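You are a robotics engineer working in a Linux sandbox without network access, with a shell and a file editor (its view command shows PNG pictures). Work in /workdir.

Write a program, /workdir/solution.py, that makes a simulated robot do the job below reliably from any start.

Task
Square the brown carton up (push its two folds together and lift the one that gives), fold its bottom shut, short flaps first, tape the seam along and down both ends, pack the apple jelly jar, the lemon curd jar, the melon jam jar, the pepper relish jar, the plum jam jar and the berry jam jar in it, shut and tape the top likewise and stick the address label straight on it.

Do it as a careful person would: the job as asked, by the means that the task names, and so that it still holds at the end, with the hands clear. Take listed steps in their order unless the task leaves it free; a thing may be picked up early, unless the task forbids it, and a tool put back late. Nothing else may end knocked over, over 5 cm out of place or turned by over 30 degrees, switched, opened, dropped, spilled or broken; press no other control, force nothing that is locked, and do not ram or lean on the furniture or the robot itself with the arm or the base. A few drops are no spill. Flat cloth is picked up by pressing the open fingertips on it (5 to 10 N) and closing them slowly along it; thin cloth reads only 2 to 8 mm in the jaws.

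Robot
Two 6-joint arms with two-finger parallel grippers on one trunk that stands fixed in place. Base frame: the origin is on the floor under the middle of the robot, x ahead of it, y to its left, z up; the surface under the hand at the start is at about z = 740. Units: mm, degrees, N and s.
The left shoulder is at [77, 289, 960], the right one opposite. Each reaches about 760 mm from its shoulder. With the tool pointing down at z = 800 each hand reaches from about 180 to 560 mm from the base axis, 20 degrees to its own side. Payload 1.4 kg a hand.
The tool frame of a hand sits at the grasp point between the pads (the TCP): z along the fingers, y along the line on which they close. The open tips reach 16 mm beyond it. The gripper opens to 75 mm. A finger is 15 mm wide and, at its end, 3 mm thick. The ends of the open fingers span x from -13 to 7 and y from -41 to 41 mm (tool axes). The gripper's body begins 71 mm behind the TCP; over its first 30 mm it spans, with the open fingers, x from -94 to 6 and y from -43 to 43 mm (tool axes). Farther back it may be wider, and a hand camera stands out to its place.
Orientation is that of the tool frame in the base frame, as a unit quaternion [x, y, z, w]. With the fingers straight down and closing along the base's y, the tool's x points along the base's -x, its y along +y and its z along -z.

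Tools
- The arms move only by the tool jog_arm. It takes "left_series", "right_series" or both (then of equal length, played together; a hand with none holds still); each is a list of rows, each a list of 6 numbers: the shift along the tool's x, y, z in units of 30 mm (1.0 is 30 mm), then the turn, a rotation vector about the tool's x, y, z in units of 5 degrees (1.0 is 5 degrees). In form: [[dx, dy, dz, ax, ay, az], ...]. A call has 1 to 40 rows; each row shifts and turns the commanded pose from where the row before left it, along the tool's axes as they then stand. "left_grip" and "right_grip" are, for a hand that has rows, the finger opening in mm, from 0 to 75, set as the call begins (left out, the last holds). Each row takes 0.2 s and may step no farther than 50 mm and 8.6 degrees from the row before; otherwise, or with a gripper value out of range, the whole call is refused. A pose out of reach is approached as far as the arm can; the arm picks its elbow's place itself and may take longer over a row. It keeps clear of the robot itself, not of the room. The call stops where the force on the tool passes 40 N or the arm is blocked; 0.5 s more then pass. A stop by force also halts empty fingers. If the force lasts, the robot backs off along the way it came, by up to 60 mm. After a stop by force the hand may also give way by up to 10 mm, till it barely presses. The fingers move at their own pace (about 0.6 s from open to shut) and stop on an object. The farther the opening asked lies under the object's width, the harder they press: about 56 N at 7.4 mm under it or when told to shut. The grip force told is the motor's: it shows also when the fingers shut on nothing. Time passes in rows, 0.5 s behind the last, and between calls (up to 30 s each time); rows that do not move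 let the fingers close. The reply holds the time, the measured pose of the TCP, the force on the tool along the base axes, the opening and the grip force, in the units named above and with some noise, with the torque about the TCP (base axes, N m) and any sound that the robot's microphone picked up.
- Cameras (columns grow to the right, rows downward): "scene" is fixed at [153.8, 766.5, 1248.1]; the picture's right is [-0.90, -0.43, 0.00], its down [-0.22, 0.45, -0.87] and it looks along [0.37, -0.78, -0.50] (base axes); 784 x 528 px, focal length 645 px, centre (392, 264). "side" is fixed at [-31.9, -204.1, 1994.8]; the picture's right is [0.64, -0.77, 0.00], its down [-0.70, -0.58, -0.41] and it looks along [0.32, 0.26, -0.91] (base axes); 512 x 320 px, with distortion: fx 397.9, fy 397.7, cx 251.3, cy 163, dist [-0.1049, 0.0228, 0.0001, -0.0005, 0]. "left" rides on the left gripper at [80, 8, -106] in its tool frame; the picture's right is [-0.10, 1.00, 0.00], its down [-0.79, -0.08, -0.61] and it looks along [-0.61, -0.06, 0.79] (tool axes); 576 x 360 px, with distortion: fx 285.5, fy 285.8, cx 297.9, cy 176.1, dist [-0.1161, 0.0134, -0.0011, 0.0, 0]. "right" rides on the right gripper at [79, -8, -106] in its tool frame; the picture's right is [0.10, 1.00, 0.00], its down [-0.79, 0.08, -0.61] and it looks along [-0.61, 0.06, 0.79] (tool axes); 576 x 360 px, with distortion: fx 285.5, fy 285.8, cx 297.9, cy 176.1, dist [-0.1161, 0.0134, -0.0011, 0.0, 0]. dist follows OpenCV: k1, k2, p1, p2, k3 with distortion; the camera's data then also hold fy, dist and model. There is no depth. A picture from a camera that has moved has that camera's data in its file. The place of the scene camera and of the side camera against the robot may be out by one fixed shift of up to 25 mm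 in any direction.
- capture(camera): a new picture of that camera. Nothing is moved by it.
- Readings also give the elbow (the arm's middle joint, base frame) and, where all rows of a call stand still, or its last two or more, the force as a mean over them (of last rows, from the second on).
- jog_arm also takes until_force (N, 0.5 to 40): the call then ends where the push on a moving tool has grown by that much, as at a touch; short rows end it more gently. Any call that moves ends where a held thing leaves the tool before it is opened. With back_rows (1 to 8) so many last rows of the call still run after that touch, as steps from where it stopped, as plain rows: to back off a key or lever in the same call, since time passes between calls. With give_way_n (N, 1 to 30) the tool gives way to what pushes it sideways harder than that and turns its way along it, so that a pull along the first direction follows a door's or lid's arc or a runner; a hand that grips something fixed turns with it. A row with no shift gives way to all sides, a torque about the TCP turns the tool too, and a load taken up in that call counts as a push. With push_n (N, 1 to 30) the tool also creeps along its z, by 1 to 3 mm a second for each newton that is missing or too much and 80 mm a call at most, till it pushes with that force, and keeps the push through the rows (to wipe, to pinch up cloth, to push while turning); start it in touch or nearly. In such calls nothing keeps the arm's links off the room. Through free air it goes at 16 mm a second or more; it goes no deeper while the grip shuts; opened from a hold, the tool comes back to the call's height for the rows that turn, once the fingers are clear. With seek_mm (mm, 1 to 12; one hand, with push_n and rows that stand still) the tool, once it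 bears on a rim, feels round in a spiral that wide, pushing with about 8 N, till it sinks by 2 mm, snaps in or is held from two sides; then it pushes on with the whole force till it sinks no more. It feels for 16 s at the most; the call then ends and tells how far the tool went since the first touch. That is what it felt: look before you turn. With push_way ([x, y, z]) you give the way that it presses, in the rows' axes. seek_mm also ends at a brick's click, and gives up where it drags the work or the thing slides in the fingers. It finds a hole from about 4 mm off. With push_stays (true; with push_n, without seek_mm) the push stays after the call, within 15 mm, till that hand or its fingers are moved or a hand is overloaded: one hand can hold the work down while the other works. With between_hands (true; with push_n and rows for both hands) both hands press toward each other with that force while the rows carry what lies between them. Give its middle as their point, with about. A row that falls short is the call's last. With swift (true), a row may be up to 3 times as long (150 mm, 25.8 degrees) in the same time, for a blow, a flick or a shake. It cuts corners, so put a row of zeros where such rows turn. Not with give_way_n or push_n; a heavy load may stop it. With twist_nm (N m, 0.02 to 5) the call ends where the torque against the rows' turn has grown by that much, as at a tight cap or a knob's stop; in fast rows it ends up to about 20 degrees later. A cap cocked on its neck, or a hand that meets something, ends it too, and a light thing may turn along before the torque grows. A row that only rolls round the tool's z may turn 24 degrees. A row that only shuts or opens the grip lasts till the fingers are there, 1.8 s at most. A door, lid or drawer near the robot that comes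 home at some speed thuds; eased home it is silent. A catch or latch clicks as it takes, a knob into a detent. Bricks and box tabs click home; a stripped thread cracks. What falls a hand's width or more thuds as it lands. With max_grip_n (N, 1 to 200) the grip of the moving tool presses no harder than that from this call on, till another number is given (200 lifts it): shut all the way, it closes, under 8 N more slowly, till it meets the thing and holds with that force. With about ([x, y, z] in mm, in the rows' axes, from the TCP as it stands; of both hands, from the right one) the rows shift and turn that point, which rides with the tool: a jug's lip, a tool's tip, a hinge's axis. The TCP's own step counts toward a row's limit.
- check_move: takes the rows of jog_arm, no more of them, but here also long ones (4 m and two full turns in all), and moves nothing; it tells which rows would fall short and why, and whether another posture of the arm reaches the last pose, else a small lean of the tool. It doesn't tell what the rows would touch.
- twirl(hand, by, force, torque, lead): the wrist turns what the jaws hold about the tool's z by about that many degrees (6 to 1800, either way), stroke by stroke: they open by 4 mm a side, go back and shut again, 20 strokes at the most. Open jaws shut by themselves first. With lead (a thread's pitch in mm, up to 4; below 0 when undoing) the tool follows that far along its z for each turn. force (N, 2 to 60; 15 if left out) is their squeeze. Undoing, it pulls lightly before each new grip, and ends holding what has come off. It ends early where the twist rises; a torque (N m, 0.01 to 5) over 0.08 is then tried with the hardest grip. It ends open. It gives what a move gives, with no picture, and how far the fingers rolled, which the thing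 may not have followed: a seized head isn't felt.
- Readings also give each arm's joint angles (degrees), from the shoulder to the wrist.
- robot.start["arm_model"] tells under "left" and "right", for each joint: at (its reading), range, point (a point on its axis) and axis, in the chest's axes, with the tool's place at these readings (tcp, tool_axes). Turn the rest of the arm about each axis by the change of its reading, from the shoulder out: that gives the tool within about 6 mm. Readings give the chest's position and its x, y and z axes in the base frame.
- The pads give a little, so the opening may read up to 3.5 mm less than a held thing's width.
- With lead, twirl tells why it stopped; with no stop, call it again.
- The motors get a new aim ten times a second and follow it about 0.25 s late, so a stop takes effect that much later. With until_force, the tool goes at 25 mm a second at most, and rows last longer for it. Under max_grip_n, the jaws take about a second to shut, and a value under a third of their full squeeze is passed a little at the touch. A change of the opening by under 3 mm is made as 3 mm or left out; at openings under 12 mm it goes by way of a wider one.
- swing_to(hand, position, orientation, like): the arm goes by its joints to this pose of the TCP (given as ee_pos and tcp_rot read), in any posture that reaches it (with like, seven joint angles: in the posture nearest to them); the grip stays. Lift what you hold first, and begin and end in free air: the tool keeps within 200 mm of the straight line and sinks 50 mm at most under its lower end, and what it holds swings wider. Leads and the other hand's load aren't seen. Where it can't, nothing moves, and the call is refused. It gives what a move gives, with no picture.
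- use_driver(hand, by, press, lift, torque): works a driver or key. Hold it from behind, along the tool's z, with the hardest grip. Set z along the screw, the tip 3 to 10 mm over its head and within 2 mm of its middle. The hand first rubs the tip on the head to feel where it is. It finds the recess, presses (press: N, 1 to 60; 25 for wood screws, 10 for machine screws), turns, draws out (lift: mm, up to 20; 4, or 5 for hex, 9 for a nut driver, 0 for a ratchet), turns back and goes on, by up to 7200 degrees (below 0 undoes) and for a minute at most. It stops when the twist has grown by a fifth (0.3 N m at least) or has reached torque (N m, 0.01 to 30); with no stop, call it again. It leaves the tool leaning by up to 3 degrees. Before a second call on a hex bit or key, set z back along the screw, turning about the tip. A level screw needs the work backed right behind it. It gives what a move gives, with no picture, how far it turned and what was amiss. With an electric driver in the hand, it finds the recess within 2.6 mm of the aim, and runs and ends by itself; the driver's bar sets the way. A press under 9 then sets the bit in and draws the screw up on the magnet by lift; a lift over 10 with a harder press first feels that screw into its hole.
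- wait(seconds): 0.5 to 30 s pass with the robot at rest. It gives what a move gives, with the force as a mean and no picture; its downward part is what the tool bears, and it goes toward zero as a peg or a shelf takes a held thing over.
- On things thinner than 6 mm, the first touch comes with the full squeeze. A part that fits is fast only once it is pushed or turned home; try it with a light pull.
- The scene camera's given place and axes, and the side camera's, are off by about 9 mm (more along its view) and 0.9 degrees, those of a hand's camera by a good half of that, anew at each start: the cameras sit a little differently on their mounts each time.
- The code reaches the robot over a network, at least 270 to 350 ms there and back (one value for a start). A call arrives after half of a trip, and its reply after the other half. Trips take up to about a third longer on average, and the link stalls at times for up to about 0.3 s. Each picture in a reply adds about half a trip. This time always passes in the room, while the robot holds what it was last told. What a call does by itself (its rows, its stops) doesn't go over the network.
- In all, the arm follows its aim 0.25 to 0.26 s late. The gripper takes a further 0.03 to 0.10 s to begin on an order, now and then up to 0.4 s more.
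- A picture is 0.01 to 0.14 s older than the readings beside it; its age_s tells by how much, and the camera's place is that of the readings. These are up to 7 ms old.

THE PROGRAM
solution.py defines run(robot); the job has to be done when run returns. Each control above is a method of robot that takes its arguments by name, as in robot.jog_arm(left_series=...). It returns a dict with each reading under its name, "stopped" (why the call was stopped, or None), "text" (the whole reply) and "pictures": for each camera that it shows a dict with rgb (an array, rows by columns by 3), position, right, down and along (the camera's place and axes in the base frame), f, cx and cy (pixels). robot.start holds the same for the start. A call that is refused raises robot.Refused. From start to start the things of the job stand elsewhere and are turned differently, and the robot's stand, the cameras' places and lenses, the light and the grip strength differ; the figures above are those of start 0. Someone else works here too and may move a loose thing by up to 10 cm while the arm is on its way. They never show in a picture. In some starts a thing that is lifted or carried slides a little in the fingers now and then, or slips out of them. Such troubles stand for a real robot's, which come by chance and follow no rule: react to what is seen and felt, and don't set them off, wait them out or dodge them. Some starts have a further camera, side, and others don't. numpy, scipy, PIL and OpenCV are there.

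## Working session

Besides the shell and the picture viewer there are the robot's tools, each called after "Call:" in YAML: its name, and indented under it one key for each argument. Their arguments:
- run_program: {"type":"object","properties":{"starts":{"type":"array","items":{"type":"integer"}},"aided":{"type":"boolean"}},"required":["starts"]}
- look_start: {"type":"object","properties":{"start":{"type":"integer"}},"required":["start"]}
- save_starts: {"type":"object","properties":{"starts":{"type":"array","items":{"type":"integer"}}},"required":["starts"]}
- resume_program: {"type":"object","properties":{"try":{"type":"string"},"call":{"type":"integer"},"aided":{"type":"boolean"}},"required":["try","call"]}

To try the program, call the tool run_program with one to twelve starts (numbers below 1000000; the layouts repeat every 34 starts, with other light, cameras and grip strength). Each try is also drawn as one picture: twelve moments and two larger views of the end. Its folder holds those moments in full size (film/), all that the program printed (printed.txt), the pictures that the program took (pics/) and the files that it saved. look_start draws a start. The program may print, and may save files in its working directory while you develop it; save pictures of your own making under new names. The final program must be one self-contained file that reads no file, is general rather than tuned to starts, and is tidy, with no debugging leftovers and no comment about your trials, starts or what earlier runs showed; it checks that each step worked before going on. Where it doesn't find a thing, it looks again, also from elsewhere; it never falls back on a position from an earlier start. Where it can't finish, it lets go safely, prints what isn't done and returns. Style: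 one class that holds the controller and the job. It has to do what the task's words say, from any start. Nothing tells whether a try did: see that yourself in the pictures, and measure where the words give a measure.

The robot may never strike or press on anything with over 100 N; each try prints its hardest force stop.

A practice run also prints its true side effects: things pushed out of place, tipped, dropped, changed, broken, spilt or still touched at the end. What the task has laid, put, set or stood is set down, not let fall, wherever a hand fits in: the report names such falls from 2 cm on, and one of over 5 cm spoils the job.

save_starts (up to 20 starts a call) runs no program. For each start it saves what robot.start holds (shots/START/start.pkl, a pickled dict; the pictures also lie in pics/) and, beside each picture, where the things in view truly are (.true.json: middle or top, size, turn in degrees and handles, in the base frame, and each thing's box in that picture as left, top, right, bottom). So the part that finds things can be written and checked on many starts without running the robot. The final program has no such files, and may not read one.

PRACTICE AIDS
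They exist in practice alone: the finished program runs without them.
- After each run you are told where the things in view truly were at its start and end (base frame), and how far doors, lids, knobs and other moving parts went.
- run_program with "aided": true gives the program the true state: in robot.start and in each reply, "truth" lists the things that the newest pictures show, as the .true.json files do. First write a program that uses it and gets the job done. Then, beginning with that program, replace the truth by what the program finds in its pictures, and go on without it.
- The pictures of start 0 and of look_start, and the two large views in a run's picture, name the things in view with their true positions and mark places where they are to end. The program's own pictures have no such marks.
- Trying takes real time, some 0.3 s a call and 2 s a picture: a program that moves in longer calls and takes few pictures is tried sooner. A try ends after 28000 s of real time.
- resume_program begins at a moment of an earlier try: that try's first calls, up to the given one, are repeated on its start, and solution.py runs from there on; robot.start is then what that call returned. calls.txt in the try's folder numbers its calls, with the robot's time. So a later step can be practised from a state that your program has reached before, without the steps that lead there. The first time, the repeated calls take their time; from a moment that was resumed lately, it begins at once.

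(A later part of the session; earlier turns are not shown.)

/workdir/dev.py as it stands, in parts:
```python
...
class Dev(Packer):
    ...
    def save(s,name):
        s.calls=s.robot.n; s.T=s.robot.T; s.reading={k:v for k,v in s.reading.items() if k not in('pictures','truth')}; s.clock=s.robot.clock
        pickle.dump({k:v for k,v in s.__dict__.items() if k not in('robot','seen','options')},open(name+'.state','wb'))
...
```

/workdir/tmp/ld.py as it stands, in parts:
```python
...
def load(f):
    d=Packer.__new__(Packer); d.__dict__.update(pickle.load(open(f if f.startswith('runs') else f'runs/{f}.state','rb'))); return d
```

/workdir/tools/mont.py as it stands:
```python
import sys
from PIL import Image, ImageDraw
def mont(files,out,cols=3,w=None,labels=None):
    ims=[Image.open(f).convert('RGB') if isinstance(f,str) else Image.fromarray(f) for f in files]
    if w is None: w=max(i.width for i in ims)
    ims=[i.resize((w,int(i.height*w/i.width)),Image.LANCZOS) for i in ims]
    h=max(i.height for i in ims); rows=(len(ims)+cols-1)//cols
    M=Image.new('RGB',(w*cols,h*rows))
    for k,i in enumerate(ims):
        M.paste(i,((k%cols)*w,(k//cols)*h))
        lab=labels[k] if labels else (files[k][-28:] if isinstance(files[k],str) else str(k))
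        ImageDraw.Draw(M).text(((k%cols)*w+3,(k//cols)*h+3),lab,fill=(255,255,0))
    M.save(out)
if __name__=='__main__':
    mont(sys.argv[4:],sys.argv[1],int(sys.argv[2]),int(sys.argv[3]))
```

```bash
cd /workdir && for n in 2 10 20 4; do echo "## $n"; awk '/^== (8|9|16|17) /{p=1; print} /^MARK/{p=0} p&&/!!/{getline x; split(x,a," "); print $0, a[2]}' runs/119_start$n/log.txt | sed 's/  */ /g; s/heard: //g' | tr '\n' ';' | cut -c1-900; echo; done; grep -n "def walls" -A12 src/33_things.py; grep -n "def changed" -A8 src/*.py;  grep -n "def resting" -A6 src/*.py; cat src/38_kinds.py | tail -16
```

```text
## 2
== 8 tack the bottom; !! 389 ['rip, rip'] roll_on_top:1947; !! 391 ['snap'] tack:1966;== 9 tape the bottom; !! 409 ['rip'] roll_on_end:1955; !! 410 ['rip, rip'] roll_on_end:1955; !! 413 ['rip'] roll_on_top:1945; !! 415 ['rip, rip, rip, rip, rip'] roll_on_top:1947; !! 419 ['rip'] roll_on_end:1955; !! 420 ['rip, rip'] roll_on_end:1955; !! 422 ['snap'] tape:1990;== 16 tack the top; !! 744 ['rip, rip'] roll_on_top:1947; !! 746 ['snap'] tack:1966;== 17 tape the top; !! 763 ['rip'] roll_on_end:1955; !! 764 ['rip, rip'] roll_on_end:1955; !! 767 ['rip'] roll_on_top:1945; !! 769 ['rip, rip, rip, rip, rip'] roll_on_top:1947; !! 774 ['snap, rip'] roll_on_end:1955; !! 776 ['snap'] tape:1990;

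## 10
== 8 tack the bottom; !! 358 ['rip'] roll_on_top:1945; !! 360 ['rip, rip'] roll_on_top:1947; !! 362 ['snap'] tack:1966;== 9 tape the bottom; !! 379 ['rip, rip'] roll_on_end:1955; !! 382 ['rip'] roll_on_top:1945; !! 384 ['rip, rip, rip, rip, rip'] roll_on_top:1947; !! 389 ['rip, rip'] roll_on_end:1955; !! 391 ['snap'] tape:1990;== 16 tack the top; !! 696 ['rip'] roll_on_top:1945; !! 698 ['rip, rip, rip'] roll_on_top:1947; !! 700 ['snap'] tack:1966;== 17 tape the top; !! 716 ['rip'] roll_on_end:1955; !! 717 ['snap, rip'] roll_on_end:1955; !! 718 ['rip, rip'] roll_on_end:1955; !! 721 ['rip'] roll_on_top:1945; !! 723 ['rip, rip, rip, rip, rip'] roll_on_top:1947; !! 727 ['rip'] roll_on_end:1955; !! 728 ['rip, rip'] roll_on_end:1955; !! 730 ['snap'] tape:1990;

## 20
== 8 tack the bottom; !! 341 ['rip'] roll_on_top:1945; !! 342 ['rip, rip'] roll_on_top:1947; !! 344 ['snap'] tack:1966;== 9 tape the bottom; !! 362 ['rip, rip'] roll_on_end:1955; !! 365 ['rip'] roll_on_top:1945; !! 367 ['rip, rip, rip, rip, rip'] roll_on_top:1947; !! 372 ['rip, rip'] roll_on_end:1955; !! 374 ['snap'] tape:1990;== 16 tack the top; !! 688 ['rip, rip, rip'] roll_on_top:1947; !! 690 ['snap'] tack:1966;== 17 tape the top; !! 708 ['rip'] roll_on_end:1955; !! 709 ['snap, rip, rip'] roll_on_end:1955; !! 713 ['rip'] roll_on_top:1945; !! 714 ['rip, rip, rip, rip, rip'] roll_on_top:1947; !! 719 ['snap, rip'] roll_on_end:1955; !! 721 ['snap'] tape:1990;

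## 4
== 8 tack the bottom; !! 507 ['rip, rip'] roll_on_top:1947; !! 509 ['snap'] tack:1966;== 9 tape the bottom; !! 526 ['rip, rip'] roll_on_end:1955; !! 531 ['rip, rip, rip, rip, rip'] roll_on_top:1947; !! 535 ['rip'] roll_on_end:1955; !! 536 ['rip, rip'] roll_on_end:1955; !! 538 ['snap'] tape:1990;== 16 tack the top; !! 869 ['rip, rip, rip'] roll_on_top:1947; !! 871 ['snap'] tack:1966;== 17 tape the top; !! 887 ['rip'] roll_on_end:1955; !! 888 ['rip, rip'] roll_on_end:1955; !! 891 ['rip'] roll_on_top:1945; !! 893 ['rip, rip, rip, rip, rip'] roll_on_top:1947; !! 897 ['rip'] roll_on_end:1955; !! 898 ['rip, rip'] roll_on_end:1955; !! 900 ['snap'] tape:1990;

21:def walls(carton):
22-    """For the left, right, front and back wall: its middle, its outward and its level direction."""
23-    e, n, _ = carton.axes.T
24-    side, out = e * cos(carton.corner) + n * sin(carton.corner), e * sin(carton.corner) - n * cos(carton.corner)
25-    return [(carton.centre + to + outward * CARD / 2, outward, level) for to, outward, level in
26-            ((-e * LONG / 2, -out, side), (e * LONG / 2, out, side), (-side * SHORT / 2, -n, e), (side * SHORT / 2, n, e))]
27-
28-
29-def carton_blocks(carton):
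30-    blocks, axis = [], carton.axes[:, 2]
31-    for k, (middle, out, level) in enumerate(walls(carton)):
32-        half, hinge = ((SHORT / 2, SHORT_HINGE), (LONG / 2, LONG_HINGE))[k // 2]
33-        blocks.append(Block(middle, np.column_stack([level, axis, out]), vec(half - 1, hinge, CARD / 2)))
src/33_things.py:58:def changed(carton, change):
src/33_things.py-59-    """The carton shifted in x and y, turned, sheared, and with its upper flaps folded further."""
src/33_things.py-60-    return resting(Carton(carton.centre + vec(*change[:2], 0), rz(change[2]) @ carton.axes,
src/33_things.py-61-                          carton.corner + change[3], carton.upper + change[4:8], carton.lower))
src/33_things.py-62-
src/33_things.py-63-
src/33_things.py-64-@lru_cache(maxsize=None)
src/33_things.py-65-def box_edges(half, spacing):
src/33_things.py-66-    """Points along the edges of a box about the origin, but for the short ones."""
src/33_things.py:41:def resting(carton):
src/33_things.py-42-    """The carton raised or lowered till it rests on the table."""
src/33_things.py-43-    lowest = min(b.centre[2] - np.abs(b.axes[2]) @ b.half for b in carton_blocks(carton))
src/33_things.py-44-    return carton._replace(centre=carton.centre + Z * (TABLE - lowest))
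src/33_things.py-45-
src/33_things.py-46-
src/33_things.py-47-def flat_carton(x, y, yaw):
JAR = Kind(circle(Z * JAR_TOP, 16), pale_tone, drum(Z * (TABLE + JAR_TOP) / 2, 24.5, (JAR_TOP - TABLE) / 2))
GUN_MIDDLE = TABLE + 29
HANDLE = Block(vec(-92, -17, GUN_MIDDLE), np.eye(3), vec(59, 11, 20))
HUB = vec(33, 8, TABLE + 54.5)
KINDS = {
    **dict.fromkeys(JAR_HUES, JAR),
    "flat": Kind(FLAT_OUTLINE, lit_card_tone, (standing((0, 0), 0, (253, 363, 13)),)),
    "gun": Kind(joined(block_shape([HANDLE], 10), circle(HUB, 36)._replace(blocks=drum(HUB, 36, 0.05, 12))), red_tone,
                (HANDLE, standing((33, 8), 0, (105, 105, 58)), standing((112, -28), -42, (100, 50, 58)))),
    "label": Kind(rectangle(Z * LABEL_HEIGHT, LABEL_SIZE), white_tone,
                  (standing((26, 0), 0, (120, 120, 75)), Block(Z * LABEL_HEIGHT, np.eye(3), vec(57, 38, 1)))),
    "leaflet": Kind(line(vec(0, -210, TABLE), vec(0, 210, TABLE)), green_tone,
                    (Block(vec(68, 0, TABLE + 133), ry(27), vec(6, 220, 155)), standing((120, 0), 0, (200, 440, 30)))),
    "table edge": Kind(line(vec(0, 420, TABLE), vec(0, -180, TABLE)), green_tone, ()),
    "clutter": Kind(None, None, (standing((500, 100), 0, (660, 1200, 95)), standing((800, 100), 0, (320, 1200, 290)))),
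}
```

```bash
cd /workdir && python - <<'E'
from PIL import Image
ims=[Image.open(f'/workdir/runs/119_start{n}/film.png') for n in (2,10,20)]
print(ims[0].size)
W,H=ims[0].size
m=Image.new('RGB',(1200,3*330))
for i,a in enumerate(ims):
    c=a.crop((0,int(H*0.6),W,H)); c=c.resize((1200,int(c.size[1]*1200/W))); m.paste(c.crop((0,c.size[1]-330,1200,c.size[1])),(0,330*i))
m.save('/workdir/tmp/m.png')
E
```

```text
(1280, 1000)
```

View /workdir/tmp/m.png

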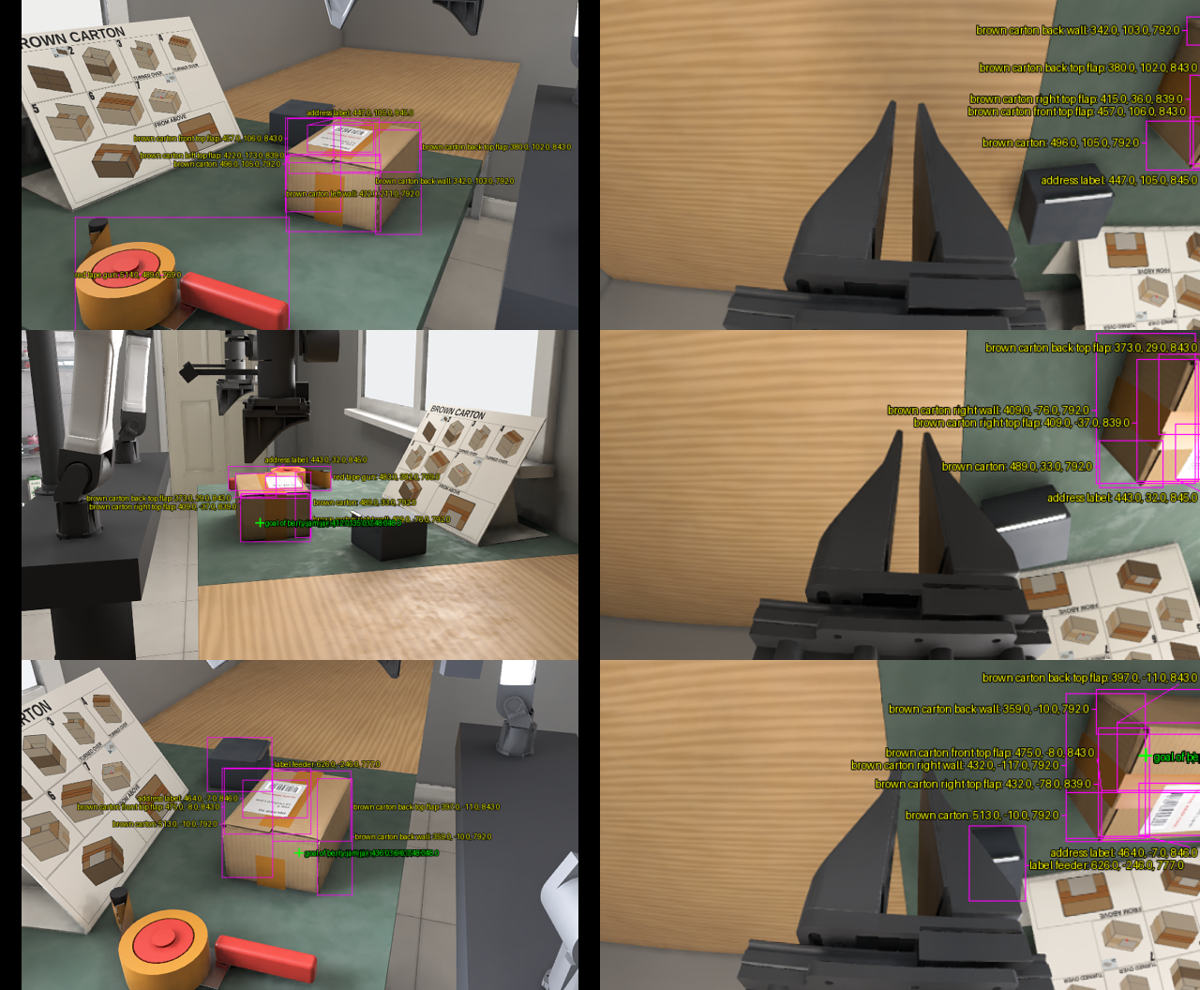

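```bash
cd /workdir && cat > tools/box.py <<'E'
"""box.py run_start step ... : crops of the carton in the last track views before a call"""
import sys,glob,pickle,json; sys.path.insert(0,'/workdir')
from packer import *
from PIL import Image, ImageDraw
def crop(f,c,size=170,out=300):
    J=json.load(open(f[:-3]+'json')); im=Image.open(f).convert('RGB')
    d=np.array(c)-J['position']; z=d@J['along']; 
    if z<50: return None
    u,v=J['cx']+J['f']*(d@J['right'])/z, J['cy']+J['f']*(d@J['down'])/z; r=size*J['f']/z
    if not(0<u<im.size[0] and 0<v<im.size[1]): return None
    return im.crop((int(u-r),int(v-r),int(u+r),int(v+r))).resize((out,out),Image.BICUBIC)
if __name__=='__main__':
    tiles=[]
    for a in sys.argv[1:]:
        run,k=a.split(':'); st=sorted(glob.glob(f'runs/{run}/{k}_*.state'))[-1]; D=pickle.load(open(st,'rb')); c=D['carton'].centre; t=D['clock']
        for f in sorted(glob.glob(f'runs/{run}/pics/*.png')):
            J=json.load(open(f[:-3]+'json'))
            if 'position' not in J: print(J.keys()); break
        L=[l.split() for l in open(f'runs/{run}/calls.txt')]
        caps=[int(l[0]) for l in L if l[-1]=='capture']; fs=sorted(glob.glob(f'runs/{run}/pics/*.png'),key=lambda f:int(f.split('/')[-1].split('_')[0]))[-len(caps):]
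        for n,f in zip(caps,fs):
            if D['calls']-3<=n<=D['calls']:
                im=crop(f,c,140)
                if im: ImageDraw.Draw(im).text((2,2),f'{run} {n}',fill='yellow'); tiles.append(im)
    W=min(4,len(tiles)); m=Image.new('RGB',(300*W,300*((len(tiles)+W-1)//W)))
    for i,im in enumerate(tiles): m.paste(im,(i%W*300,i//W*300))
    m.save('tmp/m.png')
E
cat tools/pic.py | head -20; ls runs/119_start20/*.state | xargs -n1 basename | tr '\n' ' '; python tools/box.py 119_start2:19 119_start20:19 119_start10:19 119_start4:19 119_start2:10 119_start20:10
```

```text
"""pic.py width cols run_start:call[,call] ... -> tmp/m.png (the capture at or just before these calls)"""
import sys,glob,os; sys.path.insert(0,'/workdir/tools')
from mont import mont
def pics(run):
    calls=[int(l.split()[0].rstrip(':.')) for l in open(f'/workdir/runs/{run}/calls.txt') if 'capture' in l]
    files=sorted((f for f in glob.glob(f'/workdir/runs/{run}/pics/*.png') if not os.path.basename(f).startswith('000_')),key=lambda f:int(os.path.basename(f).split('_')[0]))
    return dict(zip(calls[len(calls)-len(files):],files))
if __name__=='__main__':
    F=[];L=[]
    for a in sys.argv[3:]:
        run,cs=a.split(':'); P=pics(run)
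        for c in map(int,cs.split(',')):
            k=max(k for k in P if k<=c); F.append(P[k]); L.append(f'{run} {k}')
    mont(F,'/workdir/tmp/m.png',int(sys.argv[2]),int(sys.argv[1]),L)
1.state 10.state 10_390.state 10_405.state 11.state 11_421.state 12.state 12_438.state 12_465.state 12_494.state 12_522.state 12_546.state 12_574.state 13.state 13_602.state 14.state 14_625.state 15.state 15_645.state 16.state 17.state 17_697.state 18.state 18_749.state 19.state 19_755.state 19_760.state 2.state 20.state 21.state 22.state 2_180.state 2_194.state 3.state 3_215.state 4.state 4_232.state 5.state 5_253.state 6.state 6_276.state 7.state 7_297.state 8.state 9.state 9_351.state 
```

View /workdir/tmp/m.png

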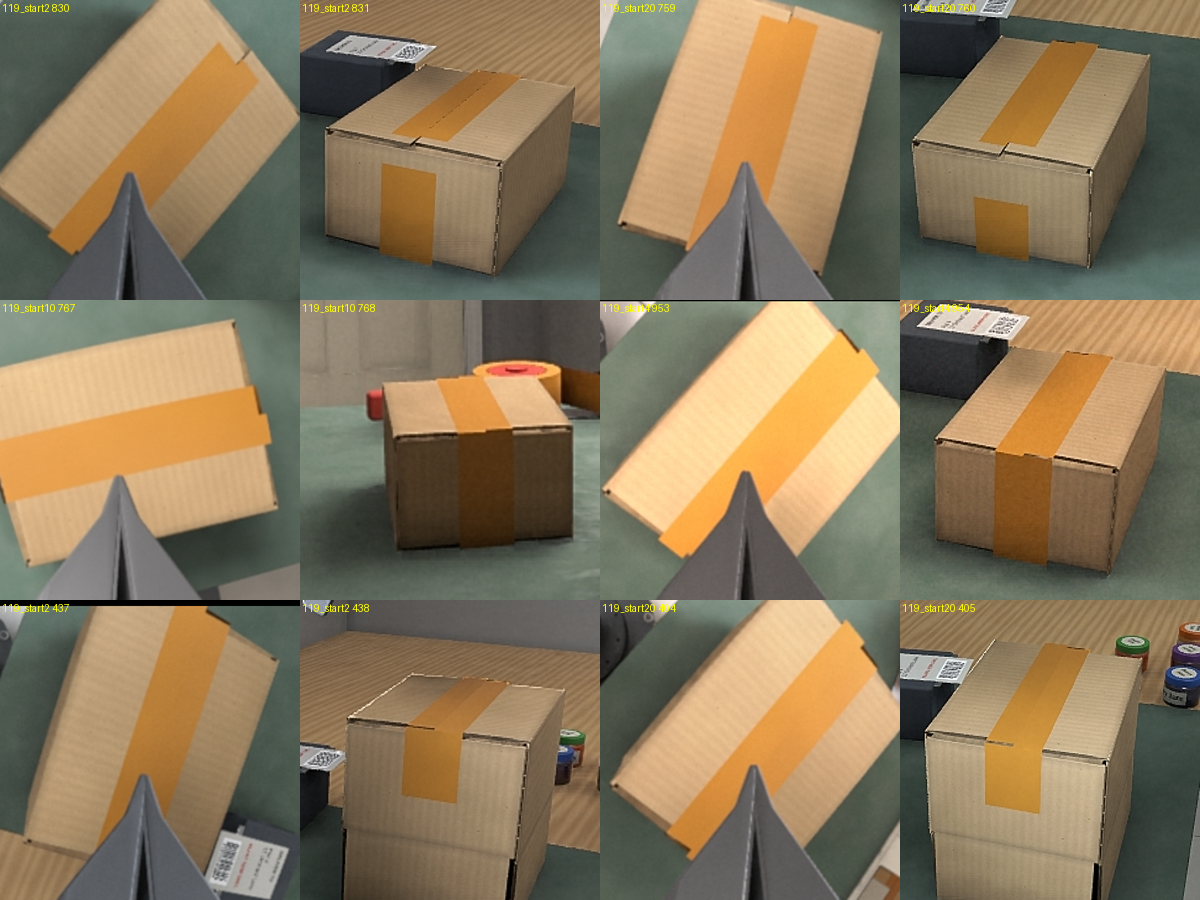

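```bash
cd /workdir; wc -l src/*; cat src/40_motion.py src/80_job.py
```

```text
   184 src/10_geometry.py
    28 src/20_model.py
   101 src/30_shapes.py
   124 src/33_things.py
   249 src/36_vision.py
    23 src/38_kinds.py
   228 src/39_poses.py
   252 src/40_motion.py
   240 src/50_seeing.py
    58 src/55_watching.py
   146 src/60_jars.py
    64 src/62_placing.py
   104 src/65_opening.py
   192 src/70_shutting.py
    83 src/75_turning.py
    62 src/80_job.py
  2138 total


class Packer:
    """The controller of both arms and the packing job."""

    class Failed(Exception):
        """A step that could not be done."""

    def __init__(self, robot):
        self.robot = robot
        self.reading = robot.start
        self.error = {h: np.zeros(len(ARM_SPREAD)) for h in HANDS}
        self.error["scene"] = np.zeros(6)
        self.load = {h: (0.0, NONE) for h in HANDS}
        self.sense = {h: np.zeros(6) for h in HANDS}
        self.trim = {h: np.zeros(6) for h in HANDS}
        self.holding = self.taken = None
        self.carried = {h: np.zeros((0, 4)) for h in HANDS}
        self.places, self.parking, self.packed = {"clutter": NONE}, {}, []
        self.carton = self.gun_home = None
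        self.gains = {camera: white_balance(robot.start["pictures"][camera]["rgb"]) for camera in self.error}
        self.aim, self.meant, self.way, self.seat = {}, {}, {}, {}
        for hand in HANDS:
            self.resync(hand)
            (p, R), (eye, axes) = self.pose(hand), camera_pose(robot.start["pictures"][hand])
            self.seat[hand] = (R.T @ (eye - p), R.T @ axes)

    def note(self, *words):
        pass

    def require(self, condition, otherwise):
        if not condition:
            raise self.Failed(otherwise)

    # ------------------------------------------------------------ where the hands are

    def joints(self, hand):
        R = Rotation.from_quat(self.reading[hand + "_tcp_rot"]).as_matrix()
        return inverse(hand, np.array(self.reading[hand + "_ee_pos"]), R)[0]

    def opening(self, hand):
        return self.reading[hand + "_opening"]

    def burden(self, hand, q, force=NONE, at=TIP):
        """Joint torques for what the hand carries and for the force that it exerts."""
        weight, centre = self.load[hand]
        return torques(hand, q, weight * Z, centre) + torques(hand, q, force, at)

    def links(self, hand, q):
        """The angles of the links when the motors read q."""
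        way = self.way.get(hand, Way(NONE, DOWN))
        return q + droop(hand, q, self.burden(hand, q, way.force, way.at)) - PLAY * self.sense[hand]

    def pose(self, hand):
        """The TCP's true pose, as far as it is known."""
        return true_pose(hand, self.links(hand, self.joints(hand)), self.error[hand])

    def point(self, hand, at=TIP):
        p, R = self.pose(hand)
        return p + R @ at

    def resync(self, hand):
        """After a call that fell short the arm's aim is where it stands."""
        self.aim[hand] = self.meant[hand] = self.joints(hand)
        self.trim[hand] = np.zeros(6)
        self.way.pop(hand, None)
        self.way[hand] = Way(*self.pose(hand))

    def solve(self, hand, way):
        """The joint readings at which the hand truly is at a way point."""
        q = true_inverse(hand, way.p, way.R, self.error[hand])
        return q - droop(hand, q, self.burden(hand, q, way.force, way.at))

    # ------------------------------------------------------------ moving

    def aims_along(self, hand, ways):
        """Joint aims that make up for the arm's give and friction along a path."""
        aims = []
        for way in ways:
            q = self.solve(hand, way)
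            step = (q - self.meant[hand]) / 0.25
            self.sense[hand] = np.clip(self.sense[hand] + step, -1, 1)
            self.meant[hand], self.way[hand] = q, way
            lead = GIVE * self.burden(hand, q, way.force, way.at) + (FRICTION + PLAY) * self.sense[hand]
            aims.append(np.clip(q + lead + self.trim[hand], LOW + 0.5, HIGH - 0.5))
        return aims

    def rows(self, hand, start, aims):
        p, R = forward(hand, start)
        rows = []
        for q in aims:
            p1, R1 = forward(hand, q)
            rows.append(np.r_[R.T @ (p1 - p) / 30, turn_of(R.T @ R1) / 5])
            p, R = p1, R1
        return np.array(rows)

    def play(self, aims, grip=None, rest=1):
        """Run series of joint aims; fails where the robot stops short."""
        series = {h: [self.aim[h]] for h in aims}
        for k in range(max(len(a) for a in aims.values()) + rest):
            goal = {h: a[min(k, len(a) - 1)] for h, a in aims.items()}
            sizes = np.array([self.rows(h, series[h][-1], [goal[h]])[0] for h in aims])
            shift, swing = np.linalg.norm(sizes.reshape(-1, 2, 3), axis=2).max(0) * (30, 5)
            count = 1 + int(max(shift / 45, swing / 8))
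            for h in aims:
                series[h] += list(np.linspace(series[h][-1], goal[h], count + 1)[1:])
        for first in range(1, min(map(len, series.values())), 40):
            call = {h + "_grip": float(opening) for h, opening in (grip or {}).items()}
            for h in aims:
                part = series[h][first:first + 40]
                call[h + "_series"] = self.rows(h, self.aim[h], part).tolist()
                self.aim[h] = part[-1]
            self.reading = self.robot.jog_arm(**call)
            why = self.reading["stopped"] or ""
            if "held thing left" in why and not self.holding:
                first += int(re.search(r"row (\d+)", why)[1]) - 1
                rest_of_way = {h: series[h][first:] if h in aims else [self.aim[h]] for h in HANDS}
                self.aim = {h: self.joints(h) for h in HANDS}
                return self.play(rest_of_way, grip, 0)
            if why or "out of reach" in self.reading["text"]:
                for h in HANDS if why else aims:
                    self.resync(h)
                raise self.Failed(why or "a place was out of reach")

    def move(self, paths, step=20, swing=5, **options):
        """Take one hand or both along straight pieces through way points, in step."""
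        fine = {h: [self.way[h]] for h in paths}
        for k in range(max(len(p) for p in paths.values())):
            legs = {h: (fine[h][-1], p[min(k, len(p) - 1)]) for h, p in paths.items()}
            count = 1 + int(max(max(np.linalg.norm(b.p - a.p) / step,
                                    np.linalg.norm(turn_of(a.R.T @ b.R)) / swing,
                                    np.linalg.norm(b.force - a.force) / 3) for a, b in legs.values()))
            for h, (a, b) in legs.items():
                fine[h] += [blend(a, b, (i + 1) / count) for i in range(count)]
        self.play({h: self.aims_along(h, fine[h][1:]) for h in paths}, **options)

    def settle(self, *hands):
        """Bring hands in free air the last millimetres to their way points."""
        for _ in range(2):
            aims = {}
            for h in hands:
                off = np.linalg.norm(self.miss(h))
                self.require(off < 28, f"the {h} hand is held up")
                if off < 1.5:
                    continue
                short = np.clip(self.meant[h] + PLAY * self.sense[h] - self.joints(h), -5, 5)
                short[np.abs(short) < 0.12] = 0
                sense = np.where(short == 0, self.sense[h], np.sign(short))
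                self.trim[h] = np.clip(self.trim[h] + 0.4 * short, -3, 3)
                aims[h] = [self.aim[h] + short + 0.8 * FRICTION * (sense - self.sense[h])]
                self.sense[h] = sense
            if not aims:
                break
            self.play(aims, rest=2)

    def go(self, hand, *ways, grip=None, exact=False, **options):
        self.move({hand: ways}, grip=None if grip is None else {hand: grip}, rest=2 if exact else 1, **options)
        if exact:
            self.settle(hand)

    def grip(self, hand, opening):
        self.play({hand: [self.aim[hand]]}, grip={hand: opening}, rest=3)
        return self.opening(hand)

    def rest(self, hand):
        self.play({hand: [self.aim[hand]]}, rest=1)

    def shifted(self, hand, by):
        return self.way[hand]._replace(p=self.way[hand].p + by, force=NONE)

    def miss(self, hand):
        """From where the hand is meant to be to where it is."""
        way = self.way[hand]
        return self.point(hand, way.at) - way.p - way.R @ way.at

    def feel(self, ways, tries=2):
        """Press hands on surfaces with their way points' forces; gives how far beyond these the surfaces lie."""
        depths = dict.fromkeys(ways, 0.0)
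        for _ in range(tries):
            self.move({h: [w._replace(p=w.p + unit(w.force) * depths[h])] for h, w in ways.items()}, step=5, rest=2)
            depths = {h: depths[h] + self.miss(h) @ unit(w.force) for h, w in ways.items()}
        return depths

    # ------------------------------------------------------------ keeping clear

    def reach(self, hand, way):
        """The arm's posture at a way point, and how many degrees it keeps from its limits."""
        return inverse(hand, way.p - self.error[hand][FOOT], way.R)

    def posture(self, hand):
        return self.reach(hand, self.way[hand])[0]

    def arm(self, hand, q, balls):
        return arm_balls(hand, q, balls) + (*self.error[hand][FOOT], 0)

    def arm_now(self, hand):
        return self.arm(hand, self.posture(hand), self.balls(hand))

    def balls(self, hand, opening=None):
        opening = self.opening(hand) if opening is None else opening
        return np.vstack([hand_balls(hand, opening), self.carried[hand]])

    def obstacles(self, but=()):
        things = {name: placed_blocks(KINDS[name].solid, vec(x, y, 0), rz(yaw)) for name, (x, y, yaw) in self.places.items()}
        things.update(table=[TABLE_TOP], carton=carton_blocks(self.carton) if self.carton else [])
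        return stacked(ROBOT_BODY + [b for name, blocks in things.items() if name not in but for b in blocks])

    def clearance(self, hand, opening=None, but=()):
        """A function that tells how far a posture of the arm keeps from everything else."""
        other = OTHER[hand]
        balls, beside, blocks = self.balls(hand, opening), self.arm_now(other), self.obstacles([*but, self.holding])

        def clearance(q):
            arm = self.arm(hand, q, balls)
            return min(np.inf if other in but else gap(arm, beside),
                       gap(arm[:len(balls)], arm[-4:]), block_gap(arm[:-3], blocks))
        return clearance

    def room(self, hand, opening, but=()):
        """A function that tells how much room, in reach and among things, a hand has at way points."""
        clearance = self.clearance(hand, opening, [*but, OTHER[hand]])

        def room(*ways):
            postures, margins = zip(*(self.reach(hand, way) for way in ways))
            reach = min(margins)
            return min(CLEAR, 2 * reach, *(map(clearance, postures) if reach > 0 else ())) + min(reach, 30) / 20
        return room

    def room_for(self, blocks, but=()):
        """How far blocks on the table keep from the things there."""
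        points = block_shape(blocks, 40).points
        return min(CLEAR, block_gap(np.column_stack([points, 0 * points[:, 0]]), self.obstacles([*but, "table"])))

    def travel(self, hand, way, grip=None, exact=False):
        """Take a hand to a way point round whatever is known to be in the way."""
        goal, margin = self.reach(hand, way)
        self.require(margin > -5, f"the {hand} hand cannot reach its place")
        above = [self.reach(hand, raised(backed(end, back), up)) for end in (self.way[hand], way)
                 for up, back in ((40, 0), (90, 0), (150, 0), (220, 0), (0, 50), (40, 50), (90, 100))]
        clearance = self.clearance(hand, max(self.opening(hand), grip or 0))
        path = route(self.posture(hand), goal, clearance, [q for q, left in above if left > -20])
        self.require(path is not None, f"there is no free way for the {hand} hand")
        ways = []
        for a, b in zip(path, path[1:]):
            count = 1 + int(np.abs(b - a) @ vec(1, 1, 1, 0.6, 0.6, 0.6) / 8)
            poses = [forward(hand, q) for q in np.linspace(a, b, count + 1)[[*range(1, count + 1), count]]]
            ways += [Way(p + self.error[hand][FOOT], R) for p, R in poses]
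        self.play({hand: self.aims_along(hand, ways[:-2] + [way])}, rest=2 if exact else 1,
                  grip=None if grip is None else {hand: grip})
        if exact:
            self.settle(hand)


    # ------------------------------------------------------------ the job

    def steps(self):
        def shutting(end):
            return [(f"fold the {end}'s right flap", lambda: self.fold_short_flap(RIGHT)),
                    (f"fold the {end}'s left flap", lambda: self.fold_short_flap(LEFT)),
                    (f"fold the {end}'s long flaps", self.fold_long_flaps),
                    (f"tack the {end}", self.tack),
                    (f"tape the {end}", self.tape)]
        return [("find the things", self.survey),
                ("move the jars aside", self.clear_table),
                ("square the carton up", self.square_up),
                ("stand the carton up", self.stand_up),
                ("lay the tape gun ready", self.ready_gun),
                *shutting("bottom"),
                ("tip the carton over", self.tip_over),
                ("set the carton upright", self.set_upright),
                ("pack the jars", self.pack),
                *shutting("top"),
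                ("put the tape gun back", self.return_gun),
                ("make room for the label", self.make_room_for_label),
                ("stick the label on", self.stick_label),
                ("draw the hands back", lambda: self.park(*HANDS))]

    def withdraw(self):
        """Put down or let go of what is held, and take both hands away."""
        if self.holding in ("gun", *JAR_HUES):
            hand, way, width = self.taken
            self.rest(hand)
            if abs(self.opening(hand) - width) < 4:
                self.travel(hand, raised(way, 20), exact=True)
                self.set_down(hand, way, WIDE)
            else:
                self.places[self.holding] = vec(*self.point(hand, self.load[hand][1])[:2], self.places[self.holding][2])
        for hand in HANDS:
            self.release(hand, min(self.opening(hand) + 30, 75))
            self.go(hand, over(self.way[hand], 0.7))
            if np.linalg.norm(self.miss(hand)) > 20:
                self.resync(hand)
        self.park(*HANDS)

    def work(self):
        """Do the steps in turn, each with a few tries; tell what is left if one cannot be done."""
        steps, troubles = self.steps(), []
        while steps and len(troubles) < 3:
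            try:
                if troubles:
                    self.withdraw()
                steps[0][1]()
                steps, troubles = steps[1:], []
            except (self.Failed, self.robot.Refused) as trouble:
                self.note("TROUBLE", steps[0][0], trouble)
                troubles.append(trouble)
        if steps:
            print(f"Stopped: {troubles[-1]}. Not done: " + "; ".join(text for text, _ in steps) + ".")
            with suppress(self.Failed, self.robot.Refused):
                self.withdraw()


def run(robot):
    Packer(robot).work()
```

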